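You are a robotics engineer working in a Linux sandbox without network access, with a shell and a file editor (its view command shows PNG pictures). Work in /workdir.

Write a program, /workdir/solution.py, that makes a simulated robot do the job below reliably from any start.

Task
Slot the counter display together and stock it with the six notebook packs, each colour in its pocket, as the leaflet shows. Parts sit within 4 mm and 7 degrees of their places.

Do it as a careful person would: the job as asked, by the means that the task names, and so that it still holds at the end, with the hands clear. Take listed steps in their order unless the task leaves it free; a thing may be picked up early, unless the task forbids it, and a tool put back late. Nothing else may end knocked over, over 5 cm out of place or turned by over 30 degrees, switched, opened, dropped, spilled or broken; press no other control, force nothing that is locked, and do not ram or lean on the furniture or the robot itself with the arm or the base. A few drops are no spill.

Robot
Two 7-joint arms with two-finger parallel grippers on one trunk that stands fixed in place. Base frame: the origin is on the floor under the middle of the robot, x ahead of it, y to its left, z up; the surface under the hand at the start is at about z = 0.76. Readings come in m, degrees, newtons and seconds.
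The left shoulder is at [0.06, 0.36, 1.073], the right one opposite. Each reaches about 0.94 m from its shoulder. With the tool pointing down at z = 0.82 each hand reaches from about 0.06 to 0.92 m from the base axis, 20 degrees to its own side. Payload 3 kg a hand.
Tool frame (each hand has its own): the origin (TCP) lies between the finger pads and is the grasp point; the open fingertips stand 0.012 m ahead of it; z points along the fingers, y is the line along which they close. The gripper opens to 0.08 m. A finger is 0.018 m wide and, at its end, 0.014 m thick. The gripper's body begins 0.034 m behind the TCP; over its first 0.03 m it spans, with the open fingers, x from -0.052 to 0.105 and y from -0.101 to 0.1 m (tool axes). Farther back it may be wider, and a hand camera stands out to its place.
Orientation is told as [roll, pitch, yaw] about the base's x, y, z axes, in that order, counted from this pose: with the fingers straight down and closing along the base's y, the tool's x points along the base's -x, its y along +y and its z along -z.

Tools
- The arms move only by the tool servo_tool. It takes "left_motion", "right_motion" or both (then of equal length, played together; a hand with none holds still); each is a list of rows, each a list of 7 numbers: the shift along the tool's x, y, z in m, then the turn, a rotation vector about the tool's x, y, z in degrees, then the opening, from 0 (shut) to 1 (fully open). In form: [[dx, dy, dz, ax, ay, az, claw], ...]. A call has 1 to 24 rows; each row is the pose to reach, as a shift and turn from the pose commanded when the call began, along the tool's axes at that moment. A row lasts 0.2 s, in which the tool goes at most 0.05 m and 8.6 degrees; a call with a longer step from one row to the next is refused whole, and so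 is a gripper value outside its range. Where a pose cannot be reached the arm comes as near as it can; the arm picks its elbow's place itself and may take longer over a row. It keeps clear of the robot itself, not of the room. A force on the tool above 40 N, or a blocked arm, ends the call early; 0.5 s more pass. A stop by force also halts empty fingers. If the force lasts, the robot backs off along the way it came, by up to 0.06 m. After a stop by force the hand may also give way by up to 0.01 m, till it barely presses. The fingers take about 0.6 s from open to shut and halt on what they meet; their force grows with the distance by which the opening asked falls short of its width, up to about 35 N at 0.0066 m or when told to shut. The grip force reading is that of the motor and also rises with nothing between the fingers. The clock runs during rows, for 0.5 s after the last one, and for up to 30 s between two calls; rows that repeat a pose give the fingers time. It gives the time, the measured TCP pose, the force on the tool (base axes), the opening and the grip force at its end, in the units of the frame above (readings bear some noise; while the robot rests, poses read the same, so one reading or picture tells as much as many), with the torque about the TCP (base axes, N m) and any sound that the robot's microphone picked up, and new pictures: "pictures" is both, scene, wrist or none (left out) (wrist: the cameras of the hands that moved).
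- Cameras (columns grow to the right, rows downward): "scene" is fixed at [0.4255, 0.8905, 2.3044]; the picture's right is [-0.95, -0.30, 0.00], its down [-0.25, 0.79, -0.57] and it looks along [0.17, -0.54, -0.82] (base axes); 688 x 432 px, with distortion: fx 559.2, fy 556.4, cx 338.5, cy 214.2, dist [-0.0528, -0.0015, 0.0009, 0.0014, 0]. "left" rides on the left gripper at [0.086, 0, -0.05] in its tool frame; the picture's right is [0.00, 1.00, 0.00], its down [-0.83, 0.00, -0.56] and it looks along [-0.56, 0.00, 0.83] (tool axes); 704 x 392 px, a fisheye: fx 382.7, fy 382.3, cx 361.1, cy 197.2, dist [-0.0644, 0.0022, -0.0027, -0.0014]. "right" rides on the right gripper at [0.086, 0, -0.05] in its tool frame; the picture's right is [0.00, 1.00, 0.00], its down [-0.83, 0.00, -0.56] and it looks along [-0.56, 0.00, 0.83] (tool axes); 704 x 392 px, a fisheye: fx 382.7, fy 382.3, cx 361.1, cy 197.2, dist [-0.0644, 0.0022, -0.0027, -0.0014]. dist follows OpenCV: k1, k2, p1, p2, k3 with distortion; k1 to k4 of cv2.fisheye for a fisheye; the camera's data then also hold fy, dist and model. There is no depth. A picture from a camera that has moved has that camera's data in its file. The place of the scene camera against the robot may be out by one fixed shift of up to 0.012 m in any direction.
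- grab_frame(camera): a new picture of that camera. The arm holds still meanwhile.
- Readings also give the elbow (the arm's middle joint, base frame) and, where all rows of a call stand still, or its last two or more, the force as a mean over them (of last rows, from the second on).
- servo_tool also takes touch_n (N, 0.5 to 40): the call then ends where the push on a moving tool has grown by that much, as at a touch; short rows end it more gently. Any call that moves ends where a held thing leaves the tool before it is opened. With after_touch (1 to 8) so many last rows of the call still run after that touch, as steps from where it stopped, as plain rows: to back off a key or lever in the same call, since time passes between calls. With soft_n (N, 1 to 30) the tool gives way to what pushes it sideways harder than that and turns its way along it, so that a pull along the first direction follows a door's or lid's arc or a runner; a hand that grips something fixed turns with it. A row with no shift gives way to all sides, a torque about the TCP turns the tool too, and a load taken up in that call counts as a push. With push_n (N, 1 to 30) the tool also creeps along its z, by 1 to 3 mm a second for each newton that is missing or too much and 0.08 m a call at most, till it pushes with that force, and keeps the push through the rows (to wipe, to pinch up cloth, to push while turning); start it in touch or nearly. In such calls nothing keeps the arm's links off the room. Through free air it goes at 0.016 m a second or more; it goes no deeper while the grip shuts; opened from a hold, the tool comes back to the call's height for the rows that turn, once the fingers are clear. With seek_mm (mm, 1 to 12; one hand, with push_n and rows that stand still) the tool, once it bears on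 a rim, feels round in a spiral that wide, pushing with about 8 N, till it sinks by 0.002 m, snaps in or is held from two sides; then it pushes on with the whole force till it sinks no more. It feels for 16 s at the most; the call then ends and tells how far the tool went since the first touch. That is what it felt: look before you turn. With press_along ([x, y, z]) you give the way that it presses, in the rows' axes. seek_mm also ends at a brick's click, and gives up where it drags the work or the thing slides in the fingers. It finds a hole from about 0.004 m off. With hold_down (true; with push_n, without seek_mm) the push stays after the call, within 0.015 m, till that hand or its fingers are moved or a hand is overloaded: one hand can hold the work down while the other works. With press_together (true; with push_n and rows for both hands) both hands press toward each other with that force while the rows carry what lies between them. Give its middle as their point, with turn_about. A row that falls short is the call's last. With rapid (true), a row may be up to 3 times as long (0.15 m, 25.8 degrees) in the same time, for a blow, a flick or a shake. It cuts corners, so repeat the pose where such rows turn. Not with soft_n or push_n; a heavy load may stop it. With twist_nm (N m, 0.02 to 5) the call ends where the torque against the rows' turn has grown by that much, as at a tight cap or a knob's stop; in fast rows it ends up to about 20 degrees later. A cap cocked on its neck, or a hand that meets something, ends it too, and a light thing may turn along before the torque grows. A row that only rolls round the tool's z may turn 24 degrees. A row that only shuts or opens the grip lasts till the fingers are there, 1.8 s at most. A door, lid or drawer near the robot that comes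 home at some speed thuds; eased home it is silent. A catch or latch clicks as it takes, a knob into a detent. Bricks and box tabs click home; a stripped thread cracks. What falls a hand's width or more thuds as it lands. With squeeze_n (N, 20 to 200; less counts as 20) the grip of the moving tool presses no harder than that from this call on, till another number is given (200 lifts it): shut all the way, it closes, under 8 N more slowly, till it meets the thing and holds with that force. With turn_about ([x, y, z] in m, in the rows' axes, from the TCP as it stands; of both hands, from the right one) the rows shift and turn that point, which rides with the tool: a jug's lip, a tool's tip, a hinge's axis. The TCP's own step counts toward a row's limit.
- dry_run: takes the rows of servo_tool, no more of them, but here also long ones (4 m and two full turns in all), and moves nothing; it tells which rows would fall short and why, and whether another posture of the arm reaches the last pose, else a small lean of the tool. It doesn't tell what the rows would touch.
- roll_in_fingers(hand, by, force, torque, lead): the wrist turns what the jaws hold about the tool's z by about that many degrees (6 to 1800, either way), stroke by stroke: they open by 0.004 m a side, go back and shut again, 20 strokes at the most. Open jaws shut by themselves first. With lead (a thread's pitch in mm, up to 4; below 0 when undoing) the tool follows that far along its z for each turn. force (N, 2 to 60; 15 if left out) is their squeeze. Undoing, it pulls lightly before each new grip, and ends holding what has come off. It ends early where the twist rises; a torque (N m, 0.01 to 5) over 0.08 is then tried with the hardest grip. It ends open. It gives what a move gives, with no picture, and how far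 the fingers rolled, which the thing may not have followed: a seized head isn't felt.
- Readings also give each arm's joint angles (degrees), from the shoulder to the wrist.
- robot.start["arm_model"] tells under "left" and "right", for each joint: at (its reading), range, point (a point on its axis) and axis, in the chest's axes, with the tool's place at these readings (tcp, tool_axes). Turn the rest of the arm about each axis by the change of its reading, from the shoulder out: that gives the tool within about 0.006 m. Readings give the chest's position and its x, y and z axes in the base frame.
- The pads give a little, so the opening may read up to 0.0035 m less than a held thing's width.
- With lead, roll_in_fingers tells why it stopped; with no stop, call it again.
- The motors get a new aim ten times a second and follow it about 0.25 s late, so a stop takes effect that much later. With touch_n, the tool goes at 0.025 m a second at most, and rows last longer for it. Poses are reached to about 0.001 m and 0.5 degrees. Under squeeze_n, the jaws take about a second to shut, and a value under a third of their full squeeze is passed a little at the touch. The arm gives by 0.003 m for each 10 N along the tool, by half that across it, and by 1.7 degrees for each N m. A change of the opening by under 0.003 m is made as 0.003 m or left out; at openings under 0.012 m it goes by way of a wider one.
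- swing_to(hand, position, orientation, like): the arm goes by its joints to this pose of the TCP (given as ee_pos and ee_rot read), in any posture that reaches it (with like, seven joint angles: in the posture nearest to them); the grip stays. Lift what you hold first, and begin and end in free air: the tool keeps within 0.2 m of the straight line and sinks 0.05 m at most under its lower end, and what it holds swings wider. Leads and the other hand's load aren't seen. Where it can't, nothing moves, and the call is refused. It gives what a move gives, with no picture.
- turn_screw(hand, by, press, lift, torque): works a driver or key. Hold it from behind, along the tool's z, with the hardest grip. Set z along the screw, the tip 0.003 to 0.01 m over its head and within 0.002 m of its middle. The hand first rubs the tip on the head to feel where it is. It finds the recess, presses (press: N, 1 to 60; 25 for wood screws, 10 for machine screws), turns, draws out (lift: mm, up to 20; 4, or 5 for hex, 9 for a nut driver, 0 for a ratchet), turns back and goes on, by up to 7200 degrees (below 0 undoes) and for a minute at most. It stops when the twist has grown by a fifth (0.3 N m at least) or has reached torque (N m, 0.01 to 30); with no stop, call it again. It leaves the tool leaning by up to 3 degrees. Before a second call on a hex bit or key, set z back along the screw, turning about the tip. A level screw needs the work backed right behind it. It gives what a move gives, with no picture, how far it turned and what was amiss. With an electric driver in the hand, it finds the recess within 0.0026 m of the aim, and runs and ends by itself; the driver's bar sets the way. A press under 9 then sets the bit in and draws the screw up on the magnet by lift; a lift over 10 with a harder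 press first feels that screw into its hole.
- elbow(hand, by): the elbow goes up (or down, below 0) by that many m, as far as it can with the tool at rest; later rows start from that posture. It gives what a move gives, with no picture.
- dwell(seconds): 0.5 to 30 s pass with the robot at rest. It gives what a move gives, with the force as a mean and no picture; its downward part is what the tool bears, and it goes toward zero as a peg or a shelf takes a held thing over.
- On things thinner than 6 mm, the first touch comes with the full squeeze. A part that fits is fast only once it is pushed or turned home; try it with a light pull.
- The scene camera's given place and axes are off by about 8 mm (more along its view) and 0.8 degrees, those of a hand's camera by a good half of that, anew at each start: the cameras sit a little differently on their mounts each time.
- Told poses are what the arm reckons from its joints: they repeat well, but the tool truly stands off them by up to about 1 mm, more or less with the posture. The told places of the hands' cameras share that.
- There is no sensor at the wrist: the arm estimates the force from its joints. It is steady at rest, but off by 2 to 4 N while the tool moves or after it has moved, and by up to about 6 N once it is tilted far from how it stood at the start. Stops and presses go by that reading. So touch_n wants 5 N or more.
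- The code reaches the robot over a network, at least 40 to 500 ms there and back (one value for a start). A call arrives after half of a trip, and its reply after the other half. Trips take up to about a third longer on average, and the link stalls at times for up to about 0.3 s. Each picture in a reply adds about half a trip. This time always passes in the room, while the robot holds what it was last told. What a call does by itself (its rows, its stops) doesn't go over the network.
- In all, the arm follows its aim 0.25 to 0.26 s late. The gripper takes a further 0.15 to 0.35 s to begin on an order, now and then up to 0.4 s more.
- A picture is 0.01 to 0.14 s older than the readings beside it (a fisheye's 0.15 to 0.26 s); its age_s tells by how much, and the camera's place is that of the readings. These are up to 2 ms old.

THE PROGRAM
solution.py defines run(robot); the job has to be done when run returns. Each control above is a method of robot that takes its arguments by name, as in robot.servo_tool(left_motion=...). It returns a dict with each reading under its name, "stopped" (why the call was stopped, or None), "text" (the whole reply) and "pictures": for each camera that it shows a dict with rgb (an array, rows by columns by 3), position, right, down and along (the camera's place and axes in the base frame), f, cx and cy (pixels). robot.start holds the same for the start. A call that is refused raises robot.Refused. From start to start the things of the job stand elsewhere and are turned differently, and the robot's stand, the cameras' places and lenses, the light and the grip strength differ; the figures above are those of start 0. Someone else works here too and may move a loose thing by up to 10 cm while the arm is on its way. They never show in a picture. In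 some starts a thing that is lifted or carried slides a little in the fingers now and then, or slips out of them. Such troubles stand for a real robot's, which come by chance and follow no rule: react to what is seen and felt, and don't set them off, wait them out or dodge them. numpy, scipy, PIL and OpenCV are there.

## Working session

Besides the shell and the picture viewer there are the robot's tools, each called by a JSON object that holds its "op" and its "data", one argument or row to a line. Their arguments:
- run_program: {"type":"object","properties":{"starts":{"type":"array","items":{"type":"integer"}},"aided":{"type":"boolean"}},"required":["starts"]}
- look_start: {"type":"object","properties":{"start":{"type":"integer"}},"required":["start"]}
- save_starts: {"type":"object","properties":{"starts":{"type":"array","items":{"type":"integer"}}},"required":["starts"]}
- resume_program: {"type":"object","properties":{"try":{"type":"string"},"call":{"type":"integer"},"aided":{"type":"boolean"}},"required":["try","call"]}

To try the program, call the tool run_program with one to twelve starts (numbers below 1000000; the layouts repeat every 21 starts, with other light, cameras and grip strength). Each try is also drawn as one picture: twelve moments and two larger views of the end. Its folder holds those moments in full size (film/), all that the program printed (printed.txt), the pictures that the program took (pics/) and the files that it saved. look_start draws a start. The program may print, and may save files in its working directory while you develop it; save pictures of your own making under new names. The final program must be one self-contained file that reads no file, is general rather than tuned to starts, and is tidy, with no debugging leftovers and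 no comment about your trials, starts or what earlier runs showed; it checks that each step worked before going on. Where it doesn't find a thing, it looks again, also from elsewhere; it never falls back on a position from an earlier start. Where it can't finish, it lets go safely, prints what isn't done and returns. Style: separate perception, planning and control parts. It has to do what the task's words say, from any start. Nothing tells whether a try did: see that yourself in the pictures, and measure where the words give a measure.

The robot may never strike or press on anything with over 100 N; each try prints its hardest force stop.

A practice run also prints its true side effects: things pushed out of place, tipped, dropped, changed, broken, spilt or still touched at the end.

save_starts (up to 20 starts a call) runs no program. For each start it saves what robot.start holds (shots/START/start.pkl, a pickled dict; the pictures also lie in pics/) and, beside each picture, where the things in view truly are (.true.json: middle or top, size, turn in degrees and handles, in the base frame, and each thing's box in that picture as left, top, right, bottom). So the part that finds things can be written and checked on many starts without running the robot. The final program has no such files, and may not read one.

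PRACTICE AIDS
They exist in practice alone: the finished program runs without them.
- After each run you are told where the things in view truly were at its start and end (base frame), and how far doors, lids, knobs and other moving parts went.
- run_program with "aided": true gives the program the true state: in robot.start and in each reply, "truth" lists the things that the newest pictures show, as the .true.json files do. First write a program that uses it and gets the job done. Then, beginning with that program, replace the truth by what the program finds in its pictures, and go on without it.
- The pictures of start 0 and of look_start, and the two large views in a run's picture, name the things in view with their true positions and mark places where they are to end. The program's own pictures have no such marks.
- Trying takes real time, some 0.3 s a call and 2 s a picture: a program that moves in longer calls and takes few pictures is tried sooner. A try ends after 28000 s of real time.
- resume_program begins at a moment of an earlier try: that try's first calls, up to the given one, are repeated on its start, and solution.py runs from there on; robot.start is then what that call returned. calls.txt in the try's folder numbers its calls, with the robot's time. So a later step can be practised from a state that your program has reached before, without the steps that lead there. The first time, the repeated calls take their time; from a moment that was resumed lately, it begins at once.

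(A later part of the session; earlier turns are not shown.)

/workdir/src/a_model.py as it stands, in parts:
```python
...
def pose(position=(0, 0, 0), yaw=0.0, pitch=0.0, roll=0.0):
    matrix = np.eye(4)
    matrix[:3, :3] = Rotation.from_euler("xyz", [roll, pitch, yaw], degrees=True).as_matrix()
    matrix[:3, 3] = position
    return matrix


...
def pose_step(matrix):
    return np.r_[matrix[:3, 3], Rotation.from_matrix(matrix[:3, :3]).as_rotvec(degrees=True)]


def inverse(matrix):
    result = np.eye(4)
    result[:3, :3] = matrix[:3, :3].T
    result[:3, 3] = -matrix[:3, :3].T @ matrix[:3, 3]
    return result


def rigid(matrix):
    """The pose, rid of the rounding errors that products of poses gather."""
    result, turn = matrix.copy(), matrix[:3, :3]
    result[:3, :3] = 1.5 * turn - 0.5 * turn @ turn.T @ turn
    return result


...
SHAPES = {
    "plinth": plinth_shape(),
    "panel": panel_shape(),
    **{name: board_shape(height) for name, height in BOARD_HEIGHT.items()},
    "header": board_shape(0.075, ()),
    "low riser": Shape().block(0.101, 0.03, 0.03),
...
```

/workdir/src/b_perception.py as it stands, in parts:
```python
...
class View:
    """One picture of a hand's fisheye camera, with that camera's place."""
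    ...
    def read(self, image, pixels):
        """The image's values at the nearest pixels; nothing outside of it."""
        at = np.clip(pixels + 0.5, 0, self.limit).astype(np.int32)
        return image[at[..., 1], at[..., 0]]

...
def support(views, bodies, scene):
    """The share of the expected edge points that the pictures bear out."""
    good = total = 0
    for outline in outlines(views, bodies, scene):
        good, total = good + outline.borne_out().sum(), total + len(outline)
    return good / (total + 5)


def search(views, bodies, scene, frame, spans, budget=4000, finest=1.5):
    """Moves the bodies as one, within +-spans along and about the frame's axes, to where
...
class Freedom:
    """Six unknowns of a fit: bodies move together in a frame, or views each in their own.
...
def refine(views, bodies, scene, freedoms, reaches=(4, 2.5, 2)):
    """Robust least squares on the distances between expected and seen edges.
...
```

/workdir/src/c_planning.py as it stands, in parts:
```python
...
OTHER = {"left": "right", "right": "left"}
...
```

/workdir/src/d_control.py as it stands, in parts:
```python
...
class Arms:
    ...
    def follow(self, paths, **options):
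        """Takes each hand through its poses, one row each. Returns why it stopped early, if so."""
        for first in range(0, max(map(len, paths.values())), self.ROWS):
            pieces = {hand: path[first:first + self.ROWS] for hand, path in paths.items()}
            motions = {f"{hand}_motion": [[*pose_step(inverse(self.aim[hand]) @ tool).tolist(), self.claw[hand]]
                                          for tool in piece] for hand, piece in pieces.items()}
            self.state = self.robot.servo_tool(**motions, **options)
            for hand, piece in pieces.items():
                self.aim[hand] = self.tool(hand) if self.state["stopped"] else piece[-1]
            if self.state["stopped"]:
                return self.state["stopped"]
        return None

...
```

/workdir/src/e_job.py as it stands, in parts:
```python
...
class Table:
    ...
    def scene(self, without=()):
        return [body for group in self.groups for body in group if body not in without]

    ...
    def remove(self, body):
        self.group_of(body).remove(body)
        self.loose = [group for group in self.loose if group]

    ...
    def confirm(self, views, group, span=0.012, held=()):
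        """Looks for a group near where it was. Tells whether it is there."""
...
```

View /workdir/start0/pics/000_scene.png

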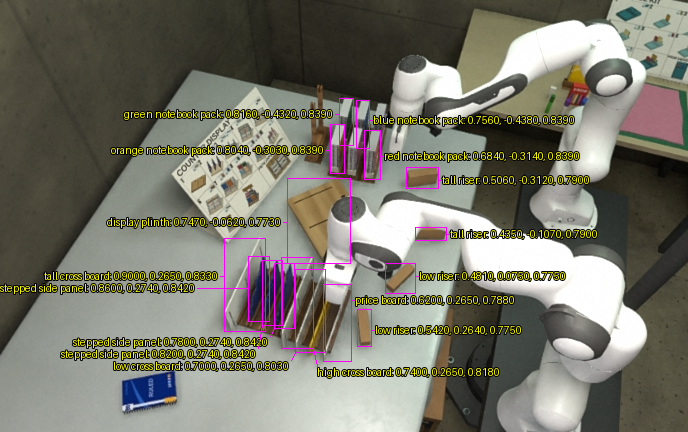

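```bash
cd /workdir; f() { awk -v a=$2 -v b=$3 '{n=substr($0,2,4)+0} n>=a && n<=b' runs/$1/log.txt | grep -v "touch_n': [0-9.]*}  " | sed 's/  */ /g; s/servo_tool //; s/touch_n/t/' | cut -c1-190; }; f 025_start0 306 314; echo; f 025_start0 520 547; echo; f 025_start4 380 403; echo; f 025_start3 336 367; echo; grep -h "  part" runs/025_*/log.txt | cut -c14-100 | sort | awk 'NR%2' | head -70
```

```text
[ 306 633.9] part price board True (-0.44 -0.10 0.36 | 0.01 0.21 -0.04) sup 0.91
[ 306 633.9] ===== fit low board
[ 308 639.3] confirm board rack True (0.86 0.75 -0.00 | 0.00 -0.00 0.12) sup 0.68
[ 308 639.3] part low board True (-0.73 0.32 0.00 | 0.22 0.00 0.02) sup 0.94
[ 311 645.5] . {'t': 8} STOP row 8 (left hand): touch l [0.6473 0.3319 0.8531] F[-0.6, -1.2, 3.1] w0.0151
[ 312 647.2] close_on low board left (-68.0 0.0 75.0 | 0.00 0.00 0.00) False w 0.0151

[ 520 994.1] part tall riser True (0.30 -2.44 1.25 | 0.00 0.01 -0.11) sup 0.81
[ 520 994.1] ===== fit tall riser
[ 527 1009.2] close_on tall riser right (0.0 0.0 59.0 | 0.00 0.00 -180.00) True w 0.0289
[ 532 1017.9] held True moved (-0.12 -0.57 0.19 | -0.25 0.31 0.22) disp (-0.03 -0.07 -0.13 | -0.06 -0.02 -0.03) rel (54.3 24.1 196.4 | -0.19 0.53 0.56) sup 0.45 0.37
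[ 535 1021.0] held True moved (0.15 0.02 -0.08 | 0.51 0.03 0.04) disp (-0.03 -0.08 -0.16 | -0.06 -0.01 -0.02) rel (54.7 25.9 168.1 | 0.51 0.06 0.09) sup 0.59 0.39
[ 540 1030.0] lower 11.0 left 0.6
[ 542 1035.4] lower 38.3 left 0.1
[ 542 1035.4] inserted, height 91.1
[ 547 1040.1] part tall riser True (0.42 2.30 -2.41 | -0.17 0.04 0.25) sup 0.84
[ 547 1040.1] RECOVER Trouble('the tall riser does not sit in its place')
[ 547 1040.1] ===== fit tall riser
[ 547 1040.1] EXC Traceback (most recent call last):
[ 547 1040.1] end; cpu 85

[ 381 711.1] close_on tall board left (-35.0 0.0 123.0 | 0.00 0.00 0.00) True w 0.004
[ 386 717.3] held True moved (-0.04 -0.18 0.54 | -0.17 0.01 0.21) disp (0.21 -0.26 -0.50 | -0.12 0.01 0.02) rel (-1.0 45.0 195.4 | 0.25 -0.00 -0.10) sup 0.87 0.89
[ 392 722.4] held True moved (-0.99 0.17 0.42 | 0.01 0.11 -0.00) disp (0.17 -0.21 -0.36 | -0.09 -0.02 0.01) rel (-0.2 47.2 167.5 | 0.23 0.13 -0.06) sup 0.82 0.88
[ 398 737.3] . {'t': 8} STOP row 13 (left hand): touch l [0.5828 0.0789 0.9088] F[1.6, 1.5, -0.5] w0.004
[ 398 737.3] lower 142.6 left 4.8
[ 398 737.3] inserted, height 1.3
[ 403 741.8] part tall board True (-0.98 -0.42 -4.42 | -0.16 0.41 0.05) sup 0.95
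[ 403 741.8] RECOVER Trouble('the tall board does not sit in its place')
[ 403 741.8] ===== fit tall board

[ 336 644.5] confirm low riser False (-0.00 0.00 0.00 | -0.00 -0.00 0.00) sup 0.06
[ 338 647.7] find_again low riser True (-18.19 -94.99 -0.00 | -0.00 -0.00 3.03)
[ 346 663.7] close_on low riser right (-30.0 0.0 29.0 | 0.00 0.00 0.00) True w 0.0292
[ 351 672.8] held True moved (-1.26 0.06 0.13 | -0.25 0.19 0.31) disp (0.19 -0.01 0.00 | 0.00 -0.09 -0.01) rel (-53.0 -12.1 166.2 | -0.25 -0.11 -179.90) sup 0.52 0.52
[ 357 678.8] held True moved (-0.47 0.21 0.17 | -0.04 0.03 0.15) disp (0.15 0.01 0.01 | 0.02 -0.08 -0.01) rel (-54.7 -11.2 138.6 | -0.16 0.04 -179.89) sup 0.51 0.64
[ 360 685.1] lower 11.0 left 0.9
[ 362 688.5] lower 8.6 left 0.0
[ 362 688.5] inserted, height 91.0
[ 367 693.3] part low riser True (0.65 -1.49 -2.52 | 0.02 -0.02 0.06) sup 0.85
[ 367 693.3] RECOVER Trouble('the low riser does not sit in its place')
[ 367 693.3] ===== fit low riser

   part header True (-0.00 -0.02 0.00 | 0.02 -0.00 -0.03) sup 0.95
   part high board True (-0.16 0.16 -0.00 | -0.01 -0.00 0.09) sup 0.75
   part high board True (-0.93 -0.65 -0.00 | -0.07 0.00 -0.34) sup 0.87
   part high board True (-3.77 1.04 0.00 | -0.70 0.00 -0.04) sup 0.56
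   part high board True (0.30 0.62 0.00 | 0.26 -0.00 0.09) sup 0.73
   part high board True (0.68 -0.00 0.63 | 0.09 -0.04 0.00) sup 0.95
   part low board True (-0.03 0.33 0.38 | 0.18 0.32 0.04) sup 0.95
   part low board True (-0.36 -0.42 0.59 | -0.40 0.42 -0.08) sup 0.77
   part low board True (-0.53 -0.56 0.00 | -0.30 0.00 -0.07) sup 0.90
   part low board True (-0.67 0.03 0.84 | 0.11 0.26 -0.06) sup 0.92
   part low board True (-0.82 -0.51 0.42 | -0.12 0.31 -0.22) sup 0.92
   part low board True (0.73 -0.67 0.00 | -0.36 0.00 -0.18) sup 0.81
   part low riser True (0.52 0.44 0.03 | -0.22 -0.04 0.74) sup 0.38
   part low riser True (0.73 0.37 -0.12 | -0.10 0.01 -0.03) sup 0.74
   part panel True (-0.03 0.96 0.00 | 0.50 -0.00 0.09) sup 0.75
   part panel True (-0.08 0.65 -0.71 | 0.36 -0.31 -0.14) sup 0.84
   part panel True (-0.09 0.41 0.00 | 0.23 -0.00 0.17) sup 0.94
   part panel True (-0.11 0.18 0.00 | 0.12 0.00 0.11) sup 0.89
   part panel True (-0.12 0.15 -0.32 | 0.12 -0.08 -0.02) sup 0.74
   part panel True (-0.13 0.36 0.00 | 0.19 0.00 0.06) sup 0.77
   part panel True (-0.18 0.36 -0.97 | 0.21 -0.30 0.05) sup 0.81
   part panel True (-0.20 0.70 0.00 | 0.25 0.00 -0.08) sup 0.92
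   part panel True (-0.22 0.45 0.00 | 0.27 0.00 0.10) sup 0.77
   part panel True (-0.24 0.90 0.00 | 0.41 -0.00 0.04) sup 0.79
   part panel True (-0.27 -0.26 -0.40 | -0.07 -0.05 0.08) sup 0.88
   part panel True (-0.40 1.05 0.00 | 0.54 0.00 0.11) sup 0.80
   part panel True (-0.46 0.22 -0.30 | 0.18 -0.22 0.07) sup 0.86
   part panel True (-0.48 0.11 -0.38 | 0.13 -0.03 0.04) sup 0.77
   part panel True (-0.86 1.12 0.00 | 0.47 0.00 -0.01) sup 0.86
   part panel True (0.14 0.39 -0.00 | 0.20 -0.00 0.12) sup 0.78
   part panel True (0.18 0.28 -0.28 | 0.20 -0.11 0.11) sup 0.87
   part panel True (0.36 0.18 -0.24 | 0.13 -0.18 0.04) sup 0.82
   part price board True (-0.44 -0.10 0.36 | 0.01 0.21 -0.04) sup 0.91
   part price board True (0.08 0.13 0.00 | 0.50 -0.00 0.00) sup 0.95
   part price board True (0.14 -0.43 0.38 | -0.61 0.25 0.01) sup 0.92
   part price board True (0.20 0.31 0.00 | 0.29 -0.00 -0.03) sup 0.95
   part price board True (0.22 0.17 -0.00 | 0.11 0.00 -0.01) sup 0.95
   part price board True (0.24 0.39 -0.00 | -0.23 0.00 -0.12) sup 0.92
   part price board True (0.31 0.17 -0.00 | 0.04 -0.00 0.03) sup 0.95
   part price board True (0.47 0.14 0.00 | 0.12 -0.00 0.05) sup 0.81
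   part tall board True (-0.00 0.02 -0.00 | -0.04 -0.00 0.04) sup 0.75
   part tall board True (-0.98 -0.42 -4.42 | -0.16 0.41 0.05) sup 0.95
   part tall board True (-2.00 -0.41 0.20 | -0.14 0.46 -0.07) sup 0.86
   part tall board True (0.05 -1.25 -0.00 | -0.69 -0.00 0.05) sup 0.73
   part tall riser True (0.30 -2.44 1.25 | 0.00 0.01 -0.11) sup 0.81
```

```bash
cd /workdir; f() { awk -v a=$2 -v b=$3 '{n=substr($0,2,4)+0} n>=a && n<=b' runs/$1/log.txt | grep -v "touch_n': [0-9.]*}  " | sed 's/  */ /g; s/servo_tool //; s/touch_n/t/' | cut -c1-190; }; f 025_start0 312 322; echo;  f 025_start0 343 358; sed -n 305,320p runs/025_start0/calls.txt | cut -c1-200; cat shots/0/pics/*scene.true.json 2>/dev/null | python -c "
import json,sys
d=json.load(sys.stdin)
for t in (d if isinstance(d,list) else d.get('things',d)): print(str(t)[:260])" | head -20
```

```text
[ 312 647.2] close_on low board left (-68.0 0.0 75.0 | 0.00 0.00 0.00) False w 0.0151
[ 315 651.3] confirm board rack True (-0.58 6.93 0.00 | 0.00 -0.00 -0.88) sup 0.59
[ 315 651.3] part low board True (0.73 -0.67 0.00 | -0.36 0.00 -0.18) sup 0.81
[ 320 659.9] close_on low board left (-68.0 0.0 75.0 | 0.00 0.00 0.00) True w 0.0035

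[ 344 698.0] confirm board rack True (0.13 1.06 -0.00 | -0.00 -0.00 0.07) sup 0.67
[ 344 698.0] part high board True (4.44 -0.50 0.00 | -0.31 -0.00 -0.05) sup 0.54
[ 347 703.3] . {'t': 8} STOP row 5 (left hand): touch l [0.6954 0.3281 0.8831] F[-0.7, 0.3, -0.2] w0.0151
[ 348 704.3] close_on high board left (-68.0 0.0 93.0 | 0.00 0.00 0.00) False w 0.0151
[ 351 707.8] part high board True (-3.77 1.04 0.00 | -0.70 0.00 -0.04) sup 0.56
[ 356 716.5] close_on high board left (-68.0 0.0 93.0 | 0.00 0.00 0.00) True w 0.0041
305 634.1 s grab_frame
306 634.5 s grab_frame
307 639.3 s servo_tool
308 639.6 s grab_frame
309 642.0 s servo_tool
310 643.1 s servo_tool
311 645.5 s servo_tool
312 647.2 s servo_tool
313 649.4 s servo_tool
314 651.3 s servo_tool
315 651.6 s grab_frame
316 653.8 s servo_tool
317 655.0 s servo_tool
318 657.3 s servo_tool
319 658.3 s servo_tool
320 659.9 s servo_tool
{'name': 'display plinth', 'centre': [0.747, -0.062, 0.773], 'size': [0.27, 0.193, 0.026], 'yaw': 136.0, 'tilt': 0, 'foot_top_z': [0.76, 0.786], 'box': [287, 178, 350, 263]}
{'name': 'stepped side panel', 'centre': [0.78, 0.274, 0.842], 'size': [0.14, 0.004, 0.153], 'yaw': -90.0, 'tilt': 0, 'foot_top_z': [0.766, 0.919], 'box': [274, 263, 294, 328]}
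{'name': 'stepped side panel', 'centre': [0.82, 0.274, 0.842], 'size': [0.14, 0.004, 0.153], 'yaw': -90.0, 'tilt': 0, 'foot_top_z': [0.766, 0.919], 'box': [262, 260, 282, 325]}
{'name': 'stepped side panel', 'centre': [0.86, 0.274, 0.842], 'size': [0.14, 0.004, 0.153], 'yaw': -90.0, 'tilt': 0, 'foot_top_z': [0.766, 0.919], 'box': [248, 256, 269, 321]}
{'name': 'price board', 'centre': [0.62, 0.265, 0.788], 'size': [0.25, 0.004, 0.045], 'yaw': -90.0, 'tilt': 0, 'foot_top_z': [0.766, 0.811], 'box': [323, 284, 351, 361]}
{'name': 'low cross board', 'centre': [0.7, 0.265, 0.803], 'size': [0.25, 0.004, 0.075], 'yaw': -90.0, 'tilt': 0, 'foot_top_z': [0.766, 0.841], 'box': [295, 269, 325, 352]}
{'name': 'high cross board', 'centre': [0.74, 0.265, 0.818], 'size': [0.25, 0.004, 0.105], 'yaw': -90.0, 'tilt': 0, 'foot_top_z': [0.766, 0.871], 'box': [281, 257, 313, 348]}
{'name': 'tall cross board', 'centre': [0.9, 0.265, 0.833], 'size': [0.25, 0.004, 0.135], 'yaw': -90.0, 'tilt': 0, 'foot_top_z': [0.766, 0.901], 'box': [224, 238, 265, 331]}
{'name': 'low riser', 'centre': [0.542, 0.264, 0.775], 'size': [0.101, 0.03, 0.03], 'yaw': 112.0, 'tilt': 0, 'foot_top_z': [0.76, 0.79], 'box': [357, 309, 371, 346]}
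{'name': 'low riser', 'centre': [0.481, 0.075, 0.775], 'size': [0.101, 0.03, 0.03], 'yaw': 63.0, 'tilt': 0, 'foot_top_z': [0.76, 0.79], 'box': [385, 263, 415, 293]}
{'name': 'tall riser', 'centre': [0.506, -0.312, 0.79], 'size': [0.101, 0.03, 0.06], 'yaw': -153.0, 'tilt': 0, 'foot_top_z': [0.76, 0.82], 'box': [406, 167, 438, 188]}
{'name': 'tall riser', 'centre': [0.435, -0.107, 0.79], 'size': [0.101, 0.03, 0.06], 'yaw': -162.0, 'tilt': 0, 'foot_top_z': [0.76, 0.82], 'box': [415, 227, 446, 240]}
{'name': 'blue notebook pack', 'centre': [0.756, -0.438, 0.839], 'size': [0.1, 0.03, 0.147], 'yaw': -85.0, 'tilt': 0, 'foot_top_z': [0.766, 0.913], 'box': [356, 100, 369, 148]}
{'name': 'orange notebook pack', 'centre': [0.804, -0.303, 0.839], 'size': [0.1, 0.03, 0.147], 'yaw': -85.0, 'tilt': 0, 'foot_top_z': [0.766, 0.913], 'box': [330, 124, 344, 173]}
{'name': 'red notebook pack', 'centre': [0.684, -0.314, 0.839], 'size': [0.1, 0.03, 0.147], 'yaw': -85.0, 'tilt': 0, 'foot_top_z': [0.766, 0.913], 'box': [364, 130, 380, 179]}
{'name': 'green notebook pack', 'centre': [0.816, -0.432, 0.839], 'size': [0.1, 0.03, 0.147], 'yaw': -85.0, 'tilt': 0, 'foot_top_z': [0.766, 0.913], 'box': [339, 98, 353, 145]}
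```

```bash
cd /workdir; ls runs/025_start0/pics | grep png | sort -n | sed -n 95,135p | tr '\n' ' '; grep -n grab_frame runs/025_start0/calls.txt | awk -F: '{print NR, $2}' | awk '$2>=305 && $2<=352'; ls runs/025_start0/pics | wc -l
```

```text
468_left.png 480_right.png 481_left.png 486_left.png 487_right.png 499_left.png 500_right.png 503_left.png 514_right.png 515_left.png 520_left.png 521_right.png 533_left.png 534_right.png 538_right.png 552_left.png 553_right.png 558_right.png 559_left.png 570_right.png 571_left.png 573_right.png 582_left.png 583_right.png 586_right.png 587_left.png 598_right.png 599_left.png 66 305 634.1 s grab_frame
67 306 634.5 s grab_frame
68 308 639.6 s grab_frame
69 315 651.6 s grab_frame
70 324 667.6 s grab_frame
71 325 668.0 s grab_frame
72 330 674.0 s grab_frame
73 331 674.4 s grab_frame
74 341 693.1 s grab_frame
75 342 693.5 s grab_frame
76 344 698.3 s grab_frame
77 351 708.0 s grab_frame
244
```

```bash
cd /workdir; cat > dev/pic.py <<'E'
"""pic.py RUN out.png call [call ...]  -> montage of the pictures that these grab_frame calls took (wrist pictures turned upright)"""
import sys, glob, os, cv2, numpy as np
run, out, calls = sys.argv[1], sys.argv[2], [int(c) for c in sys.argv[3:]]
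d = glob.glob(f'/workdir/runs/{run}*')[0]
files = sorted((f for f in glob.glob(d + '/pics/*.png') if not os.path.basename(f).startswith('000_')), key=lambda f: int(os.path.basename(f).split('_')[0]))
grabs = [int(l.split()[0]) for l in open(d + '/calls.txt') if 'grab_frame' in l]
files = files[-len(grabs):]
ims = []
for c in calls:
    i = int(np.argmin([abs(g - c) for g in grabs])); im = cv2.imread(files[i]); print(grabs[i], files[i])
    if 'scene' not in files[i]: im = np.ascontiguousarray(im[::-1, ::-1])
    ims.append(cv2.resize(im, (704, 392)))
nc = 1 if len(ims) == 1 else 2
while len(ims) % nc: ims.append(ims[0] * 0)
cv2.imwrite(out, np.vstack([np.hstack(ims[i:i + nc]) for i in range(0, len(ims), nc)]))
E
python dev/pic.py 025_start0 v/a.png 308 315 344 351
```

```text
308 /workdir/runs/025_start0/pics/351_left.png
315 /workdir/runs/025_start0/pics/358_left.png
344 /workdir/runs/025_start0/pics/388_left.png
351 /workdir/runs/025_start0/pics/396_left.png
```

View /workdir/v/a.png

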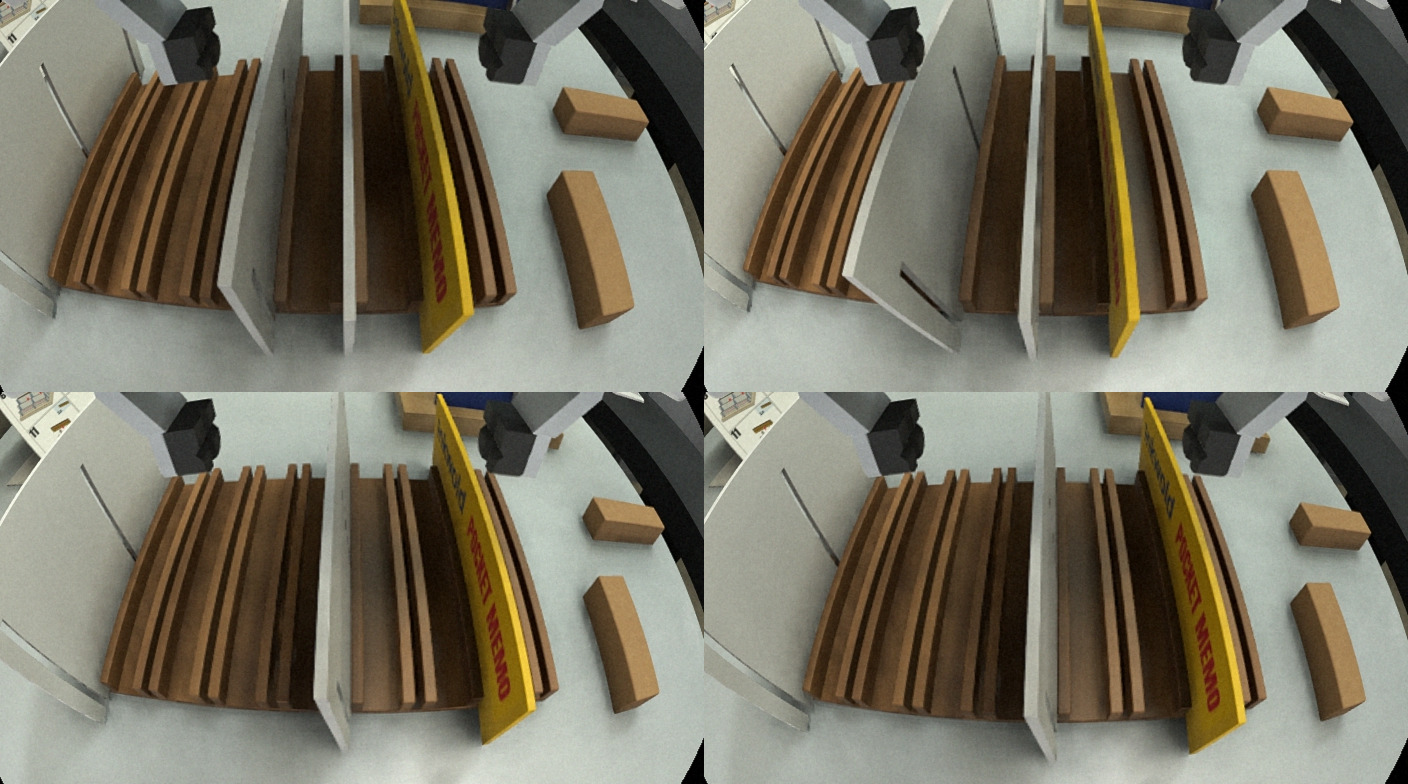

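```bash
cd /workdir; cat dev/lib.py; cat dev/paper.py; cat dev/pp.sh; cat runs/025_start0/pics/358_left.json | head -50 | tr -d '\n '
```

```text
import sys, pickle, time, glob
import numpy as np
np.set_printoptions(precision=4,suppress=True,linewidth=200)
src=''.join(open(f).read() for f in sorted(glob.glob('/workdir/src/[a-e]_*.py')))
exec(compile(src,'solution','exec'))
def mkview(p,mount=np.eye(4)):
    T=np.eye(4); T[:3,3],T[:3,:3]=p['ee']; far=pose((0,0,5))
    h=p['hand']; o='left' if h=='right' else 'right'
    return View(p,h,mount,{h:T,o:far},{h:p['width'],o:0.08})
def overlay(view,bodies,scene,sc=2,crop=None,match=True):
    im=cv2.resize(np.ascontiguousarray(view.rgb[:,:,::-1]),None,fx=sc,fy=sc,interpolation=cv2.INTER_CUBIC)
    for l in outlines([view],bodies,scene,2000):
        px=view.project(l.points); ok=l.borne_out()
        for (u,v),o in zip(px,ok):
            cv2.circle(im,(int(((u+.5)*sc-.5)*16),int(((v+.5)*sc-.5)*16)),14,(0,255,0) if o else (255,0,255),-1,cv2.LINE_AA,4)
    return np.ascontiguousarray(im[::-1,::-1])
def mosaic(ims,nc,fn='/workdir/v/a.png'):
    ims=list(ims)
    while len(ims)%nc: ims.append(ims[0]*0)
    cv2.imwrite(fn,np.vstack([np.hstack(ims[i:i+nc]) for i in range(0,len(ims),nc)]))
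def at(kind,contents,place):
    g=loaded(kind,contents); place_bodies(g,place); return g
# kinematic dry run of the whole job with perfect perception
exec(open('/workdir/dev/lib.py').read())
LAY=pickle.load(open('layouts.pkl','rb'))
for s,p in {0:(.8946,-.356,-87),1:(.970,-.366,-99),9:(.933,-.388,-115),6:(.90,-.40,-110),15:(.93,-.40,-80),19:(.91,-.43,-100)}.items(): LAY[s]['post stand']=pose((*p[:2],.76),p[2])
class Fake:
    def __init__(s,st):
        s.start=st; s.T={h:pose(st[h+'_ee_pos'])@DOWN for h in HANDS}; s.w={h:.08 for h in HANDS}; s.n=0; s.rows=0; s.pics=0; s.worst=(1,''); s.grab=None
    def servo_tool(s,**kw):
        s.n+=1
        for h in HANDS:
            rows=kw.get(h+'_motion')
            if rows:
                P=[s.T[h]]+[s.T[h]@step_pose(r[:6]) for r in rows]; s.rows+=len(rows)
                for a,b in zip(P,P[1:]):
                    d,an=gap_between(a,b); assert d<=.05 and an<=8.6,(d,an)
                    L,tw=wrist(h,b)
                    if L>.7145 or abs(tw+45)>162: log.append('REACH') if log[-1:]!=['REACH'] else 0
                s.T[h]=rigid(P[-1]); s.w[h]=rows[-1][6]*.08
                if s.grab: s.w[h]=max(s.w[h],s.grab)
                if h in job.held: s.w[h]=max(s.w[h],width_of(job.held[h][0]))
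        if s.n>12:
            c=clearance(hand_movers(.08),inverse(s.T['right'])@s.T['left'],hand_movers(.08))[0]
            if c<.04: log.append('HANDS%.0f'%(c*1e3))
        out={'stopped':None}
        for h in HANDS:
            out.update({h+'_ee_pos':s.T[h][:3,3],h+'_ee_rot':Rotation.from_matrix((s.T[h]@DOWN)[:3,:3]).as_euler('xyz',degrees=True),h+'_gripper_width':s.w[h],h+'_contact_force':[0,0,10]})
        return out
def view(self,hand): fake.pics+=1; return None
Job.view=view
def read(self,views):
    for g in [self.display,*self.racks]: place_bodies(g,L[g[0].kind])
    self.loose=[[Body(*r)] for r in L['risers']]
    for p,c in zip(self.racks[1][1:],['red','purple','pink','blue','orange','green']): p.name=c+' pack'
Table.read=read; Table.calibrate=lambda *a:None; Table.confirm=Table.measure_part=Table.measure_held=lambda *a,**k:True
co=Job.close_on
def close_on(self,part,g):
    fake.grab=width_of(part); r=co(self,part,g); fake.grab=None
    pt=np.degrees(np.arccos(-g.grip[2,2])); cam=apply(g.grip,CAMERA_IN_TOOL)
    log.append(f"{part.name.replace(' ','')[:6]}:{g.hand[0]}{g.grip[0,3]*1e3:.0f}"+(f"p{pt:.0f}{'u' if cam[2]>g.grip[2,3]+.045 else 'd'}" if pt>1 else '')+(f"c{g.cost:.1f}" if g.cost>1.5 else ''))
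    return r
Job.close_on=close_on
pr=Job.slide_rack
def pull(self,r,g): log.append('SLIDE%.0f/%.0f['%(gap_between(g,r[0].pose)[0]*1e3,gap_between(g,r[0].pose)[1])); pr(self,r,g); log.append(']')
Job.slide_rack=pull
dp=Job.drag
def drag(self,g,h,t,n): log.append('drag%s%d'%(h[0],len(t))); dp(self,g,h,t,n)
Job.drag=drag
lo=Job.lower
Job.lower=lambda self,h,d,n=8: (lo(self,h,d,n)+(0.004 if d==0.012 else 0))
pt=plan_turn
def plan_turn(*a):
    r=pt(*a); log.append('turn%.0f'%turn_to(r[1][0],r[1][-1]) if r else 'NOTURN'); return r
nu=Job.nudge
def nudge(self,r): b=r.pose; nu(self,r); log.append('NUDGE%.0f'%(gap_between(b,r.pose)[0]*1e3))
Job.nudge=nudge
ro=route
def route(*a):
    p,r=ro(*a)
    if r<.002: log.append('room%.0f'%(r*1e3))
    return p,r
for s in map(int,sys.argv[1:]):
    L=LAY[s]; fake=Fake(pickle.load(open(f'/workdir/shots/{s}/start.pkl','rb'))); job=Job(fake); log=[]; t=time.time()
    try:
        for stage in job.stages(): stage()
    except Trouble as e: log.append('TROUBLE '+str(e))
    print(s,job.site[:2,3],' '.join(log),f'| {fake.n} calls {fake.pics} pics {time.time()-t:.0f}s')
F='s/panel:l57/P/g; s/priceb:l-68c2.. lowboa:l-68c2.. highbo:l-68 tallbo:l-35/B4/; s/lowris/lr/g; s/tallri/tr/g; s/ calls.*pics//; s/bluepa:r0 //; s/redpac:r0 //; s/pinkpa:r0 purple:r0 //; s/header:l0/H/g; s/orange:r0 //; s/greenp:r0 //; s/SLIDE/S/g; s/drag/d/g'
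(python paper.py 0 1 2 3 4 5 6 7 8 9 > /tmp/p1 2>&1 &  python paper.py 10 11 12 13 14 15 16 17 18 19 >/tmp/p2 2>&1; wait); cat /tmp/p1 /tmp/p2 | sed -e "$F" | cut -c1-400
{"position":[0.6466,0.4186,0.9562],"right":[1.0,-0.0074,-0.0017],"down":[-0.0051,-0.8261,0.5635],"along":[-0.0056,-0.5635,-0.8262],"f":382.7,"cx":361.1,"cy":197.2,"fy":382.3,"dist":[-0.0644,0.0022,-0.0027,-0.0014],"model":"fisheye","age_s":0.2}
```

```bash
cd /workdir; cat >> dev/lib.py <<'E'
import json, os
_CAM=np.eye(4); _CAM[:3,:3]=np.array([[0,1,0],[-0.829,0,-0.559],[-0.559,0,0.829]]).T; _CAM[:3,3]=[0.086,0,-0.05]; _CAM=rigid(_CAM)
class _U(pickle.Unpickler):
    def persistent_load(s,i): return SHAPES[i[1:]] if i[0]=='S' else None if i=='R' else globals()[i[1:]]
def rundir(run): return sorted(glob.glob(f'/workdir/runs/{run}*'))[0]
def load_state(run,call):
    fs=sorted(glob.glob(rundir(run)+'/state_*.pkl')); f=[x for x in fs if int(os.path.basename(x)[6:10])<=call][-1]
    return _U(open(f,'rb')).load()
def picfile(run,call):
    d=rundir(run)
    files=sorted((f for f in glob.glob(d+'/pics/*.png') if not os.path.basename(f).startswith('000_')),key=lambda f:int(os.path.basename(f).split('_')[0]))
    grabs=[int(l.split()[0]) for l in open(d+'/calls.txt') if 'grab_frame' in l]
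    return files[-len(grabs):][int(np.argmin([abs(g-call) for g in grabs]))]
def view_of(run,call,mounts,width=0.08):
    f=picfile(run,call); p=json.load(open(f[:-4]+'.json')); p['rgb']=cv2.imread(f)[:,:,::-1].copy()
    h='left' if 'left' in os.path.basename(f) else 'right'; T=np.eye(4); T[:3,:3]=np.array([p['right'],p['down'],p['along']]).T; T[:3,3]=p['position']
    return View(p,h,mounts[h],{h:rigid(T)@inverse(_CAM),OTHER[h]:pose((0,0,5))},{h:width,OTHER[h]:0.08})
def fmt(T):
    e=Rotation.from_matrix(T[:3,:3]).as_euler('xyz',degrees=True); return '(%.1f %.1f %.1f | %.2f %.2f %.2f)'%(*(T[:3,3]*1e3),*e)
def dd(a,b):
    s=pose_step(inverse(a)@b); return '(%.2f %.2f %.2f | %.2f %.2f %.2f)'%(*(s[:3]*1e3),*s[3:])
E
cat > dev/t10.py <<'E'
exec(open('/workdir/dev/lib.py').read())
job=load_state('025_start0',307); tb=job.table; rack=tb.racks[0]
for call in (308,315,344,351):
    v=[view_of('025_start0',call,tb.mounts)]
    if call==344: rack.remove(next(p for p in rack if p.kind=='low board'))
    tb.confirm(v,rack,0.012); print(call,fmt(rack[0].pose))
    for p in rack[1:]:
        p0=p.pose; search(v,[p],tb.scene(),p.pose,[0.006,0.002,0,20,0,0],budget=20000); refine(v,[p],tb.scene(),[Freedom([p],[.003,.002,.002,3,1,1],p.pose)])
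        print('  ',p.kind,dd(p0,p.pose),'%.2f'%support(v,[p],tb.scene())); p.pose=p0
E
python dev/t10.py
```

```text
308 (706.3 263.3 760.0 | -0.00 0.00 -90.15)
   header (0.20 -0.03 -0.41 | 0.04 -0.04 0.04) 0.93
   low board (-0.35 0.17 1.05 | 0.10 -0.33 0.01) 0.94
   high board (-0.20 0.62 0.03 | 4.29 -0.06 0.06) 0.84
   tall board (-0.37 -1.01 -0.60 | 3.63 -0.43 -0.07) 0.80
315 (713.2 263.9 760.0 | -0.00 0.00 -91.10)
   header (0.88 -0.96 -1.76 | -4.19 0.10 -0.05) 0.94
   low board (5.04 3.74 -0.44 | 2.79 -0.17 -0.01) 0.82
   high board (0.16 -0.46 0.35 | -4.25 -0.02 0.04) 0.90
   tall board (-0.14 -3.88 0.93 | -0.79 -0.87 -0.76) 0.77
344 (714.3 263.8 760.0 | -0.00 -0.00 -90.96)
   header (2.40 -1.60 -1.84 | -4.10 0.02 -0.25) 0.88
   high board (0.14 -0.72 1.19 | -3.92 -0.08 -0.23) 0.84
   tall board (-0.07 -0.62 -0.25 | -1.23 0.13 0.18) 0.83
351 (714.6 264.4 760.0 | -0.00 -0.00 -91.11)
   header (2.19 -1.66 -0.80 | -4.11 0.14 -0.10) 0.91
   high board (0.43 -0.91 1.88 | -3.95 -0.05 -0.08) 0.84
   tall board (-0.47 -0.61 0.40 | -1.19 0.33 0.42) 0.80
```

```bash
cd /workdir; cat dev/x_grip.py | head -30; python - <<'E'
import pickle
s=pickle.load(open('/workdir/shots/0/start.pkl','rb'))
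print(s.keys()); 
import pprint; pprint.pprint(s['arm_model']['left'],width=200)
E
```

```text
def _stages(self):
    arms, table = self.arms, self.table
    def test(part, plan):
        g = plan_grasp(part, table.scene()); h = g.hand
        v = [self.look_from(h, within_reach(h, backed_off(part.pose @ g.grip, 0.065)))]
        self.locate(table.group_of(part), v)
        tool = part.pose @ g.grip
        arms.set_opening(h, gape_for(part)); arms.straight(h, tool, 0.012)
        for w, sq in plan:
            arms.claw[h] = w / 0.08
            arms.follow({h: [arms.aim[h]] * 3}, squeeze_n=sq)
            _log(part.name, w, sq, 'width', arms.opening(h), 'force', arms.state[h + '_gripper_force'], arms.force(h))
        arms.straight(h, raised(tool, 0.01)); _log('lifted', arms.opening(h), arms.state[h + '_gripper_force'], arms.force(h)); self.view(h)
        arms.straight(h, tool)
        arms.set_opening(h, gape_for(part)); arms.straight(h, raised(tool, 0.06))
    r = [g[0] for g in table.loose]
    test(r[0], [(0, 20), (0, 20)])
    test(r[3], [(0.029, 20), (0.026, 20), (0.023, 20)])
    test(r[1], [(0, 20), (0, 20), (0, 22), (0, 24), (0, 26), (0, 28), (0, 30), (0, 33), (0, 200)])
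    p = table.racks[1][1:]
    test(p[0], [(0, 20), (0, 20), (0, 24), (0, 28), (0, 32), (0, 200)])
    test(p[1], [(0, 20), (0, 20)])
    return []
Job.stages = _stages
dict_keys(['stopped', 'text', 'time_s', 'left_ee_pos', 'left_ee_rot', 'left_contact_force', 'left_wrist_torque', 'left_gripper_width', 'left_gripper_force', 'left_joint angles', 'left_elbow', 'right_ee_pos', 'right_ee_rot', 'right_contact_force', 'right_wrist_torque', 'right_gripper_width', 'right_gripper_force', 'right_joint angles', 'right_elbow', 'chest position', 'chest axes', 'pictures', 'arm_model'])
{'at': [6.2, -1.84, 2.57, 117.33, 0.09, 64.5, 8.71],
 'axis': [[0.0, 0.0, -1.0], [0.108, 0.9942, 0.0], [0.0319, -0.0035, -0.9995], [0.1524, 0.9883, 0.0014], [-0.8922, 0.137, 0.4304], [0.1518, 0.9884, 0.0001], [-0.0002, 0.0, 1.0]],
 'point': [[0.06, 0.36, 0.0], [0.06, 0.36, 0.0], [0.0499, 0.3611, 0.3158], [0.1314, 0.3485, 0.3185], [0.5091, 0.2904, 0.2277], [0.5091, 0.2904, 0.2277], [0.5961, 0.2771, 0.1207]],
 'range': [[-164.0, 164.0], [-99.0, 99.0], [-164.0, 164.0], [6.0, 174.0], [-164.0, 164.0], [-33.0, 179.0], [-209.0, 119.0]],
 'slides': [False, False, False, False, False, False, False],
 'tcp': [0.5961, 0.2771, 0.0207],
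 'tool_axes': [[-1.0, 0.0004, -0.0002], [0.0004, 1.0, 0.0], [0.0002, 0.0, -1.0]]}
```

```bash
cd /workdir; python - <<'E'
import cv2,numpy as np
ims=[cv2.imread(f'/workdir/shots/{s}/pics/000_scene.png') for s in (0,5,11,14)]
print([i.shape for i in ims])
cv2.imwrite('/workdir/v/a.png',np.vstack([np.hstack(ims[:2]),np.hstack(ims[2:])]))
E
```

```text
[(432, 688, 3), (432, 688, 3), (432, 688, 3), (432, 688, 3)]
```

View /workdir/v/a.png

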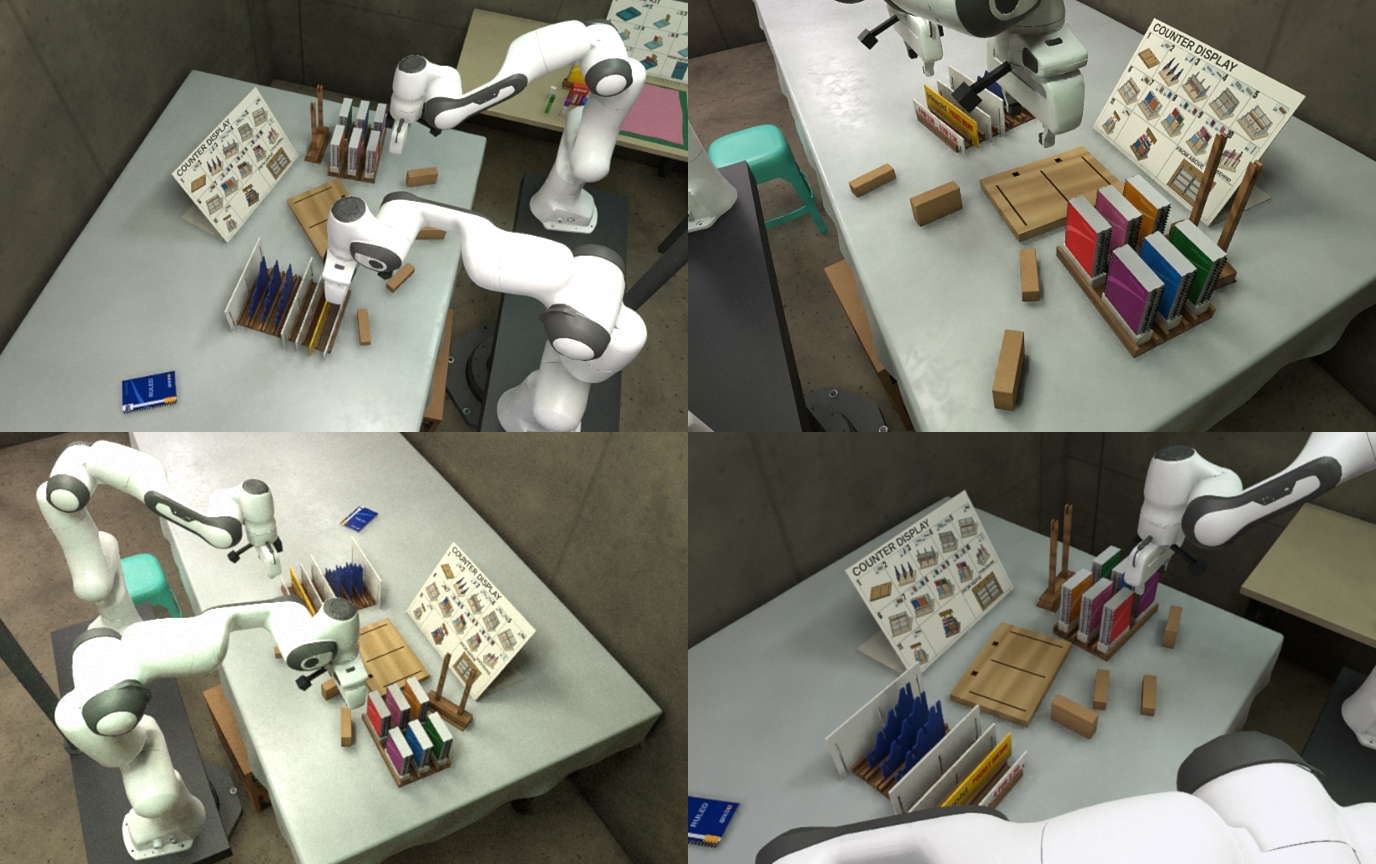

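```bash
cd /workdir; f() { awk -v a=$2 -v b=$3 '{n=substr($0,2,4)+0} n>=a && n<=b' runs/$1/log.txt | grep -v "touch_n': [0-9.]*}  " | sed 's/  */ /g; s/servo_tool //; s/touch_n/t/' | cut -c1-190; }; f 025_start8 320 412; python - <<'E'
import cv2,numpy as np
a=cv2.imread('/workdir/runs/025_start8/o0370_003_held_price_board.jpg'); b=cv2.imread('/workdir/runs/025_start8/o0392_004_held_price_board.jpg')
cv2.imwrite('/workdir/v/a.png',cv2.resize(np.hstack([a,b]),None,fx=0.7,fy=0.7,interpolation=cv2.INTER_AREA))
E
```

```text
[ 320 652.5] part panel True (-0.31 -0.12 -0.75 | 0.21 -0.06 0.34) sup 0.81
[ 320 652.5] ===== fit price board
[ 322 658.4] confirm board rack True (-5.98 0.86 0.00 | -0.00 -0.00 -0.21) sup 0.57
[ 322 658.4] part price board True (1.00 0.12 0.00 | 0.34 -0.00 0.28) sup 0.77
[ 330 670.8] close_on price board left (-68.0 0.0 45.0 | 0.00 0.00 0.00) True w 0.0034
[ 335 678.4] confirm plinth True (-1.24 -2.12 -0.00 | 0.00 -0.00 0.56) sup 0.54
[ 335 678.4] held True moved (3.80 -0.92 1.16 | -0.45 -0.32 -0.51) disp (-0.39 -0.14 0.12 | -0.02 -0.11 -0.17) rel (5.9 -65.2 112.1 | -0.42 -0.01 -0.69) sup 0.03 0.86
[ 340 683.7] confirm plinth True (-1.69 0.40 -0.11 | 0.02 0.11 -0.53) sup 0.59
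[ 340 683.7] held True moved (-1.62 -0.35 1.69 | -0.24 0.19 -0.21) disp (0.06 -0.01 0.42 | -0.22 -0.19 0.03) rel (1.0 -67.7 77.8 | -0.07 0.16 0.09) sup 0.03 0.90
[ 345 693.3] . {'t': 8} STOP row 14 (left hand): touch l [0.4684 0.0643 0.8589] F[1.0, 0.2, -0.5] w0.0032
[ 345 693.3] lower 53.3 left 33.6
[ 346 698.5] . {'push_n': 7, 'press_along': [4.336808689942018e-19, -0.0069812602979615525, 0.9999756307053949]} l [0.4679 0.0657 0.8524] F[-3.8, 5.9, 10.3] w0.0032
[ 347 700.2] . {'t': 8} STOP row 4 (left hand): touch l [0.4679 0.0657 0.8526] F[-1.1, 2.1, 1.9] w0.0032
[ 347 700.2] lower 27.1 left 27.3
[ 348 705.4] . {'push_n': 7, 'press_along': [0.001745328365898309, -0.008726522207103675, 0.9999604000354535]} l [0.468 0.0657 0.8523] F[-4.2, 5.3, 8.3] w0.0032
[ 352 707.7] confirm plinth True (3.09 -0.11 -0.43 | 0.22 0.19 0.45) sup 0.63
[ 352 707.7] held True moved (6.42 0.24 4.98 | -0.04 -3.93 0.33) disp (0.06 -0.23 0.25 | 0.00 0.01 -0.18) rel (2.8 -66.0 81.8 | -0.14 -3.88 0.06) sup 0.11 0.58
[ 358 713.9] held True moved (0.77 0.07 1.11 | -0.12 -1.49 0.03) disp (-0.35 0.11 0.17 | -0.06 0.10 0.00) rel (0.3 -67.3 76.2 | -0.02 -1.46 -0.16) sup 0.11 0.92
[ 363 723.4] . {'t': 8} STOP row 13 (left hand): touch l [0.4677 0.0646 0.8583] F[1.3, -0.7, 0.4] w0.0032
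[ 363 723.4] lower 51.1 left 32.1
[ 364 728.5] . {'push_n': 7, 'press_along': [-0.09237058744656157, -0.010427014078602935, 0.9956701019676053]} l [0.4674 0.0668 0.851 ] F[-2.5, 6.6, 8.7] w0.0034
[ 365 731.1] . {'t': 8} STOP row 8 (left hand): touch l [0.4674 0.0648 0.8443] F[1.6, -1.2, -1.3] w0.004
[ 365 731.1] lower 24.8 left 18.1
[ 366 736.2] . {'push_n': 7, 'press_along': [-0.09758289975914945, -0.0069479415349366636, 0.9952031469921219]} l [0.4676 0.0651 0.8432] F[-2.2, 1.8, 7.5] w0.004
[ 370 738.8] confirm plinth True (-2.47 -0.86 -0.18 | 0.06 -0.10 -0.57) sup 0.47
[ 370 738.8] held False moved (-1.94 -0.07 0.45 | 0.14 1.12 -0.18) disp (-0.00 0.12 -0.16 | 0.14 -0.07 0.12) rel (0.9 -66.3 77.0 | 0.11 1.13 0.19) sup 0.06 0.25
[ 370 738.8] RECOVER Trouble('the price board is not to be seen in the fingers')
[ 370 738.8] ===== fit price board
[ 374 742.9] confirm plinth True (1.97 -0.25 0.16 | -0.14 0.07 0.37) sup 0.59
[ 374 742.9] held True moved (-0.65 -0.10 15.73 | 0.05 -7.27 -0.13) disp (-0.95 -0.36 0.57 | -0.03 0.11 -0.35) rel (-1.9 -67.3 125.9 | 0.29 -7.43 -0.42) sup 0.12 0.84
[ 380 749.3] confirm plinth True (1.33 0.54 -0.57 | 0.03 -0.11 0.27) sup 0.61
[ 380 749.3] held True moved (0.56 0.61 -0.62 | 0.26 0.05 0.37) disp (-0.86 0.37 -0.15 | 0.03 0.12 0.21) rel (-0.3 -66.8 77.6 | 0.32 0.21 -0.30) sup 0.09 0.88
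[ 385 759.0] . {'t': 8} STOP row 14 (left hand): touch l [0.4683 0.0603 0.8519] F[2.6, 1.0, -0.4] w0.004
[ 385 759.0] lower 53.1 left 32.3
[ 386 764.2] . {'push_n': 7, 'press_along': [-0.22495105434386498, -0.01020339296776343, 0.9743166394563568]} l [0.4682 0.0612 0.8475] F[-2.7, 3.8, 8.7] w0.004
[ 387 766.0] . {'t': 8} STOP row 5 (left hand): touch l [0.4677 0.0624 0.846 ] F[-0.9, 3.2, 2.6] w0.004
[ 387 766.0] lower 27.9 left 26.4
[ 388 771.1] . {'push_n': 7, 'press_along': [-0.22665130743685497, -0.010199266063757914, 0.9739225635587896]} l [0.4678 0.0623 0.8457] F[-1.3, 5.3, 7.1] w0.004
[ 392 773.5] confirm plinth True (-1.40 -0.15 0.14 | -0.03 -0.12 -0.47) sup 0.68
[ 392 773.5] held False moved (1.53 -0.17 6.91 | 0.09 -4.12 -0.14) disp (0.02 0.05 0.17 | 0.05 -0.06 0.03) rel (4.5 -67.3 84.3 | 0.31 -4.13 0.10) sup 0.05 0.56
[ 392 773.5] RECOVER Trouble('the price board is not to be seen in the fingers')
[ 392 773.5] ===== fit price board
[ 396 777.5] confirm plinth True (1.03 -0.02 -0.17 | -0.05 0.06 0.22) sup 0.65
[ 396 777.5] held True moved (2.70 -0.42 7.19 | -0.32 -5.56 -0.18) disp (-0.22 -0.11 0.27 | 0.02 -0.22 -0.16) rel (1.9 -67.3 119.3 | -0.37 -5.41 -0.41) sup 0.10 0.79
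[ 402 784.0] held True moved (-0.36 -0.24 0.28 | -0.04 0.07 -0.18) disp (0.08 -0.01 0.24 | 0.04 -0.09 -0.00) rel (-0.4 -68.2 77.2 | 0.12 -0.27 -0.09) sup 0.07 0.89
[ 407 795.6] . {'t': 8} STOP row 22 (left hand): touch l [0.4673 0.0617 0.826 ] F[-1.2, -0.9, -0.4] w0.004
[ 407 795.6] lower 52.4 left 7.0
[ 407 795.6] inserted, height 3.5
[ 412 800.8] confirm plinth True (-0.36 1.20 -0.24 | -0.04 0.09 -0.17) sup 0.78
[ 412 800.8] part price board True (0.14 -0.43 0.38 | -0.61 0.25 0.01) sup 0.92
[ 412 800.8] ===== fit low board
```

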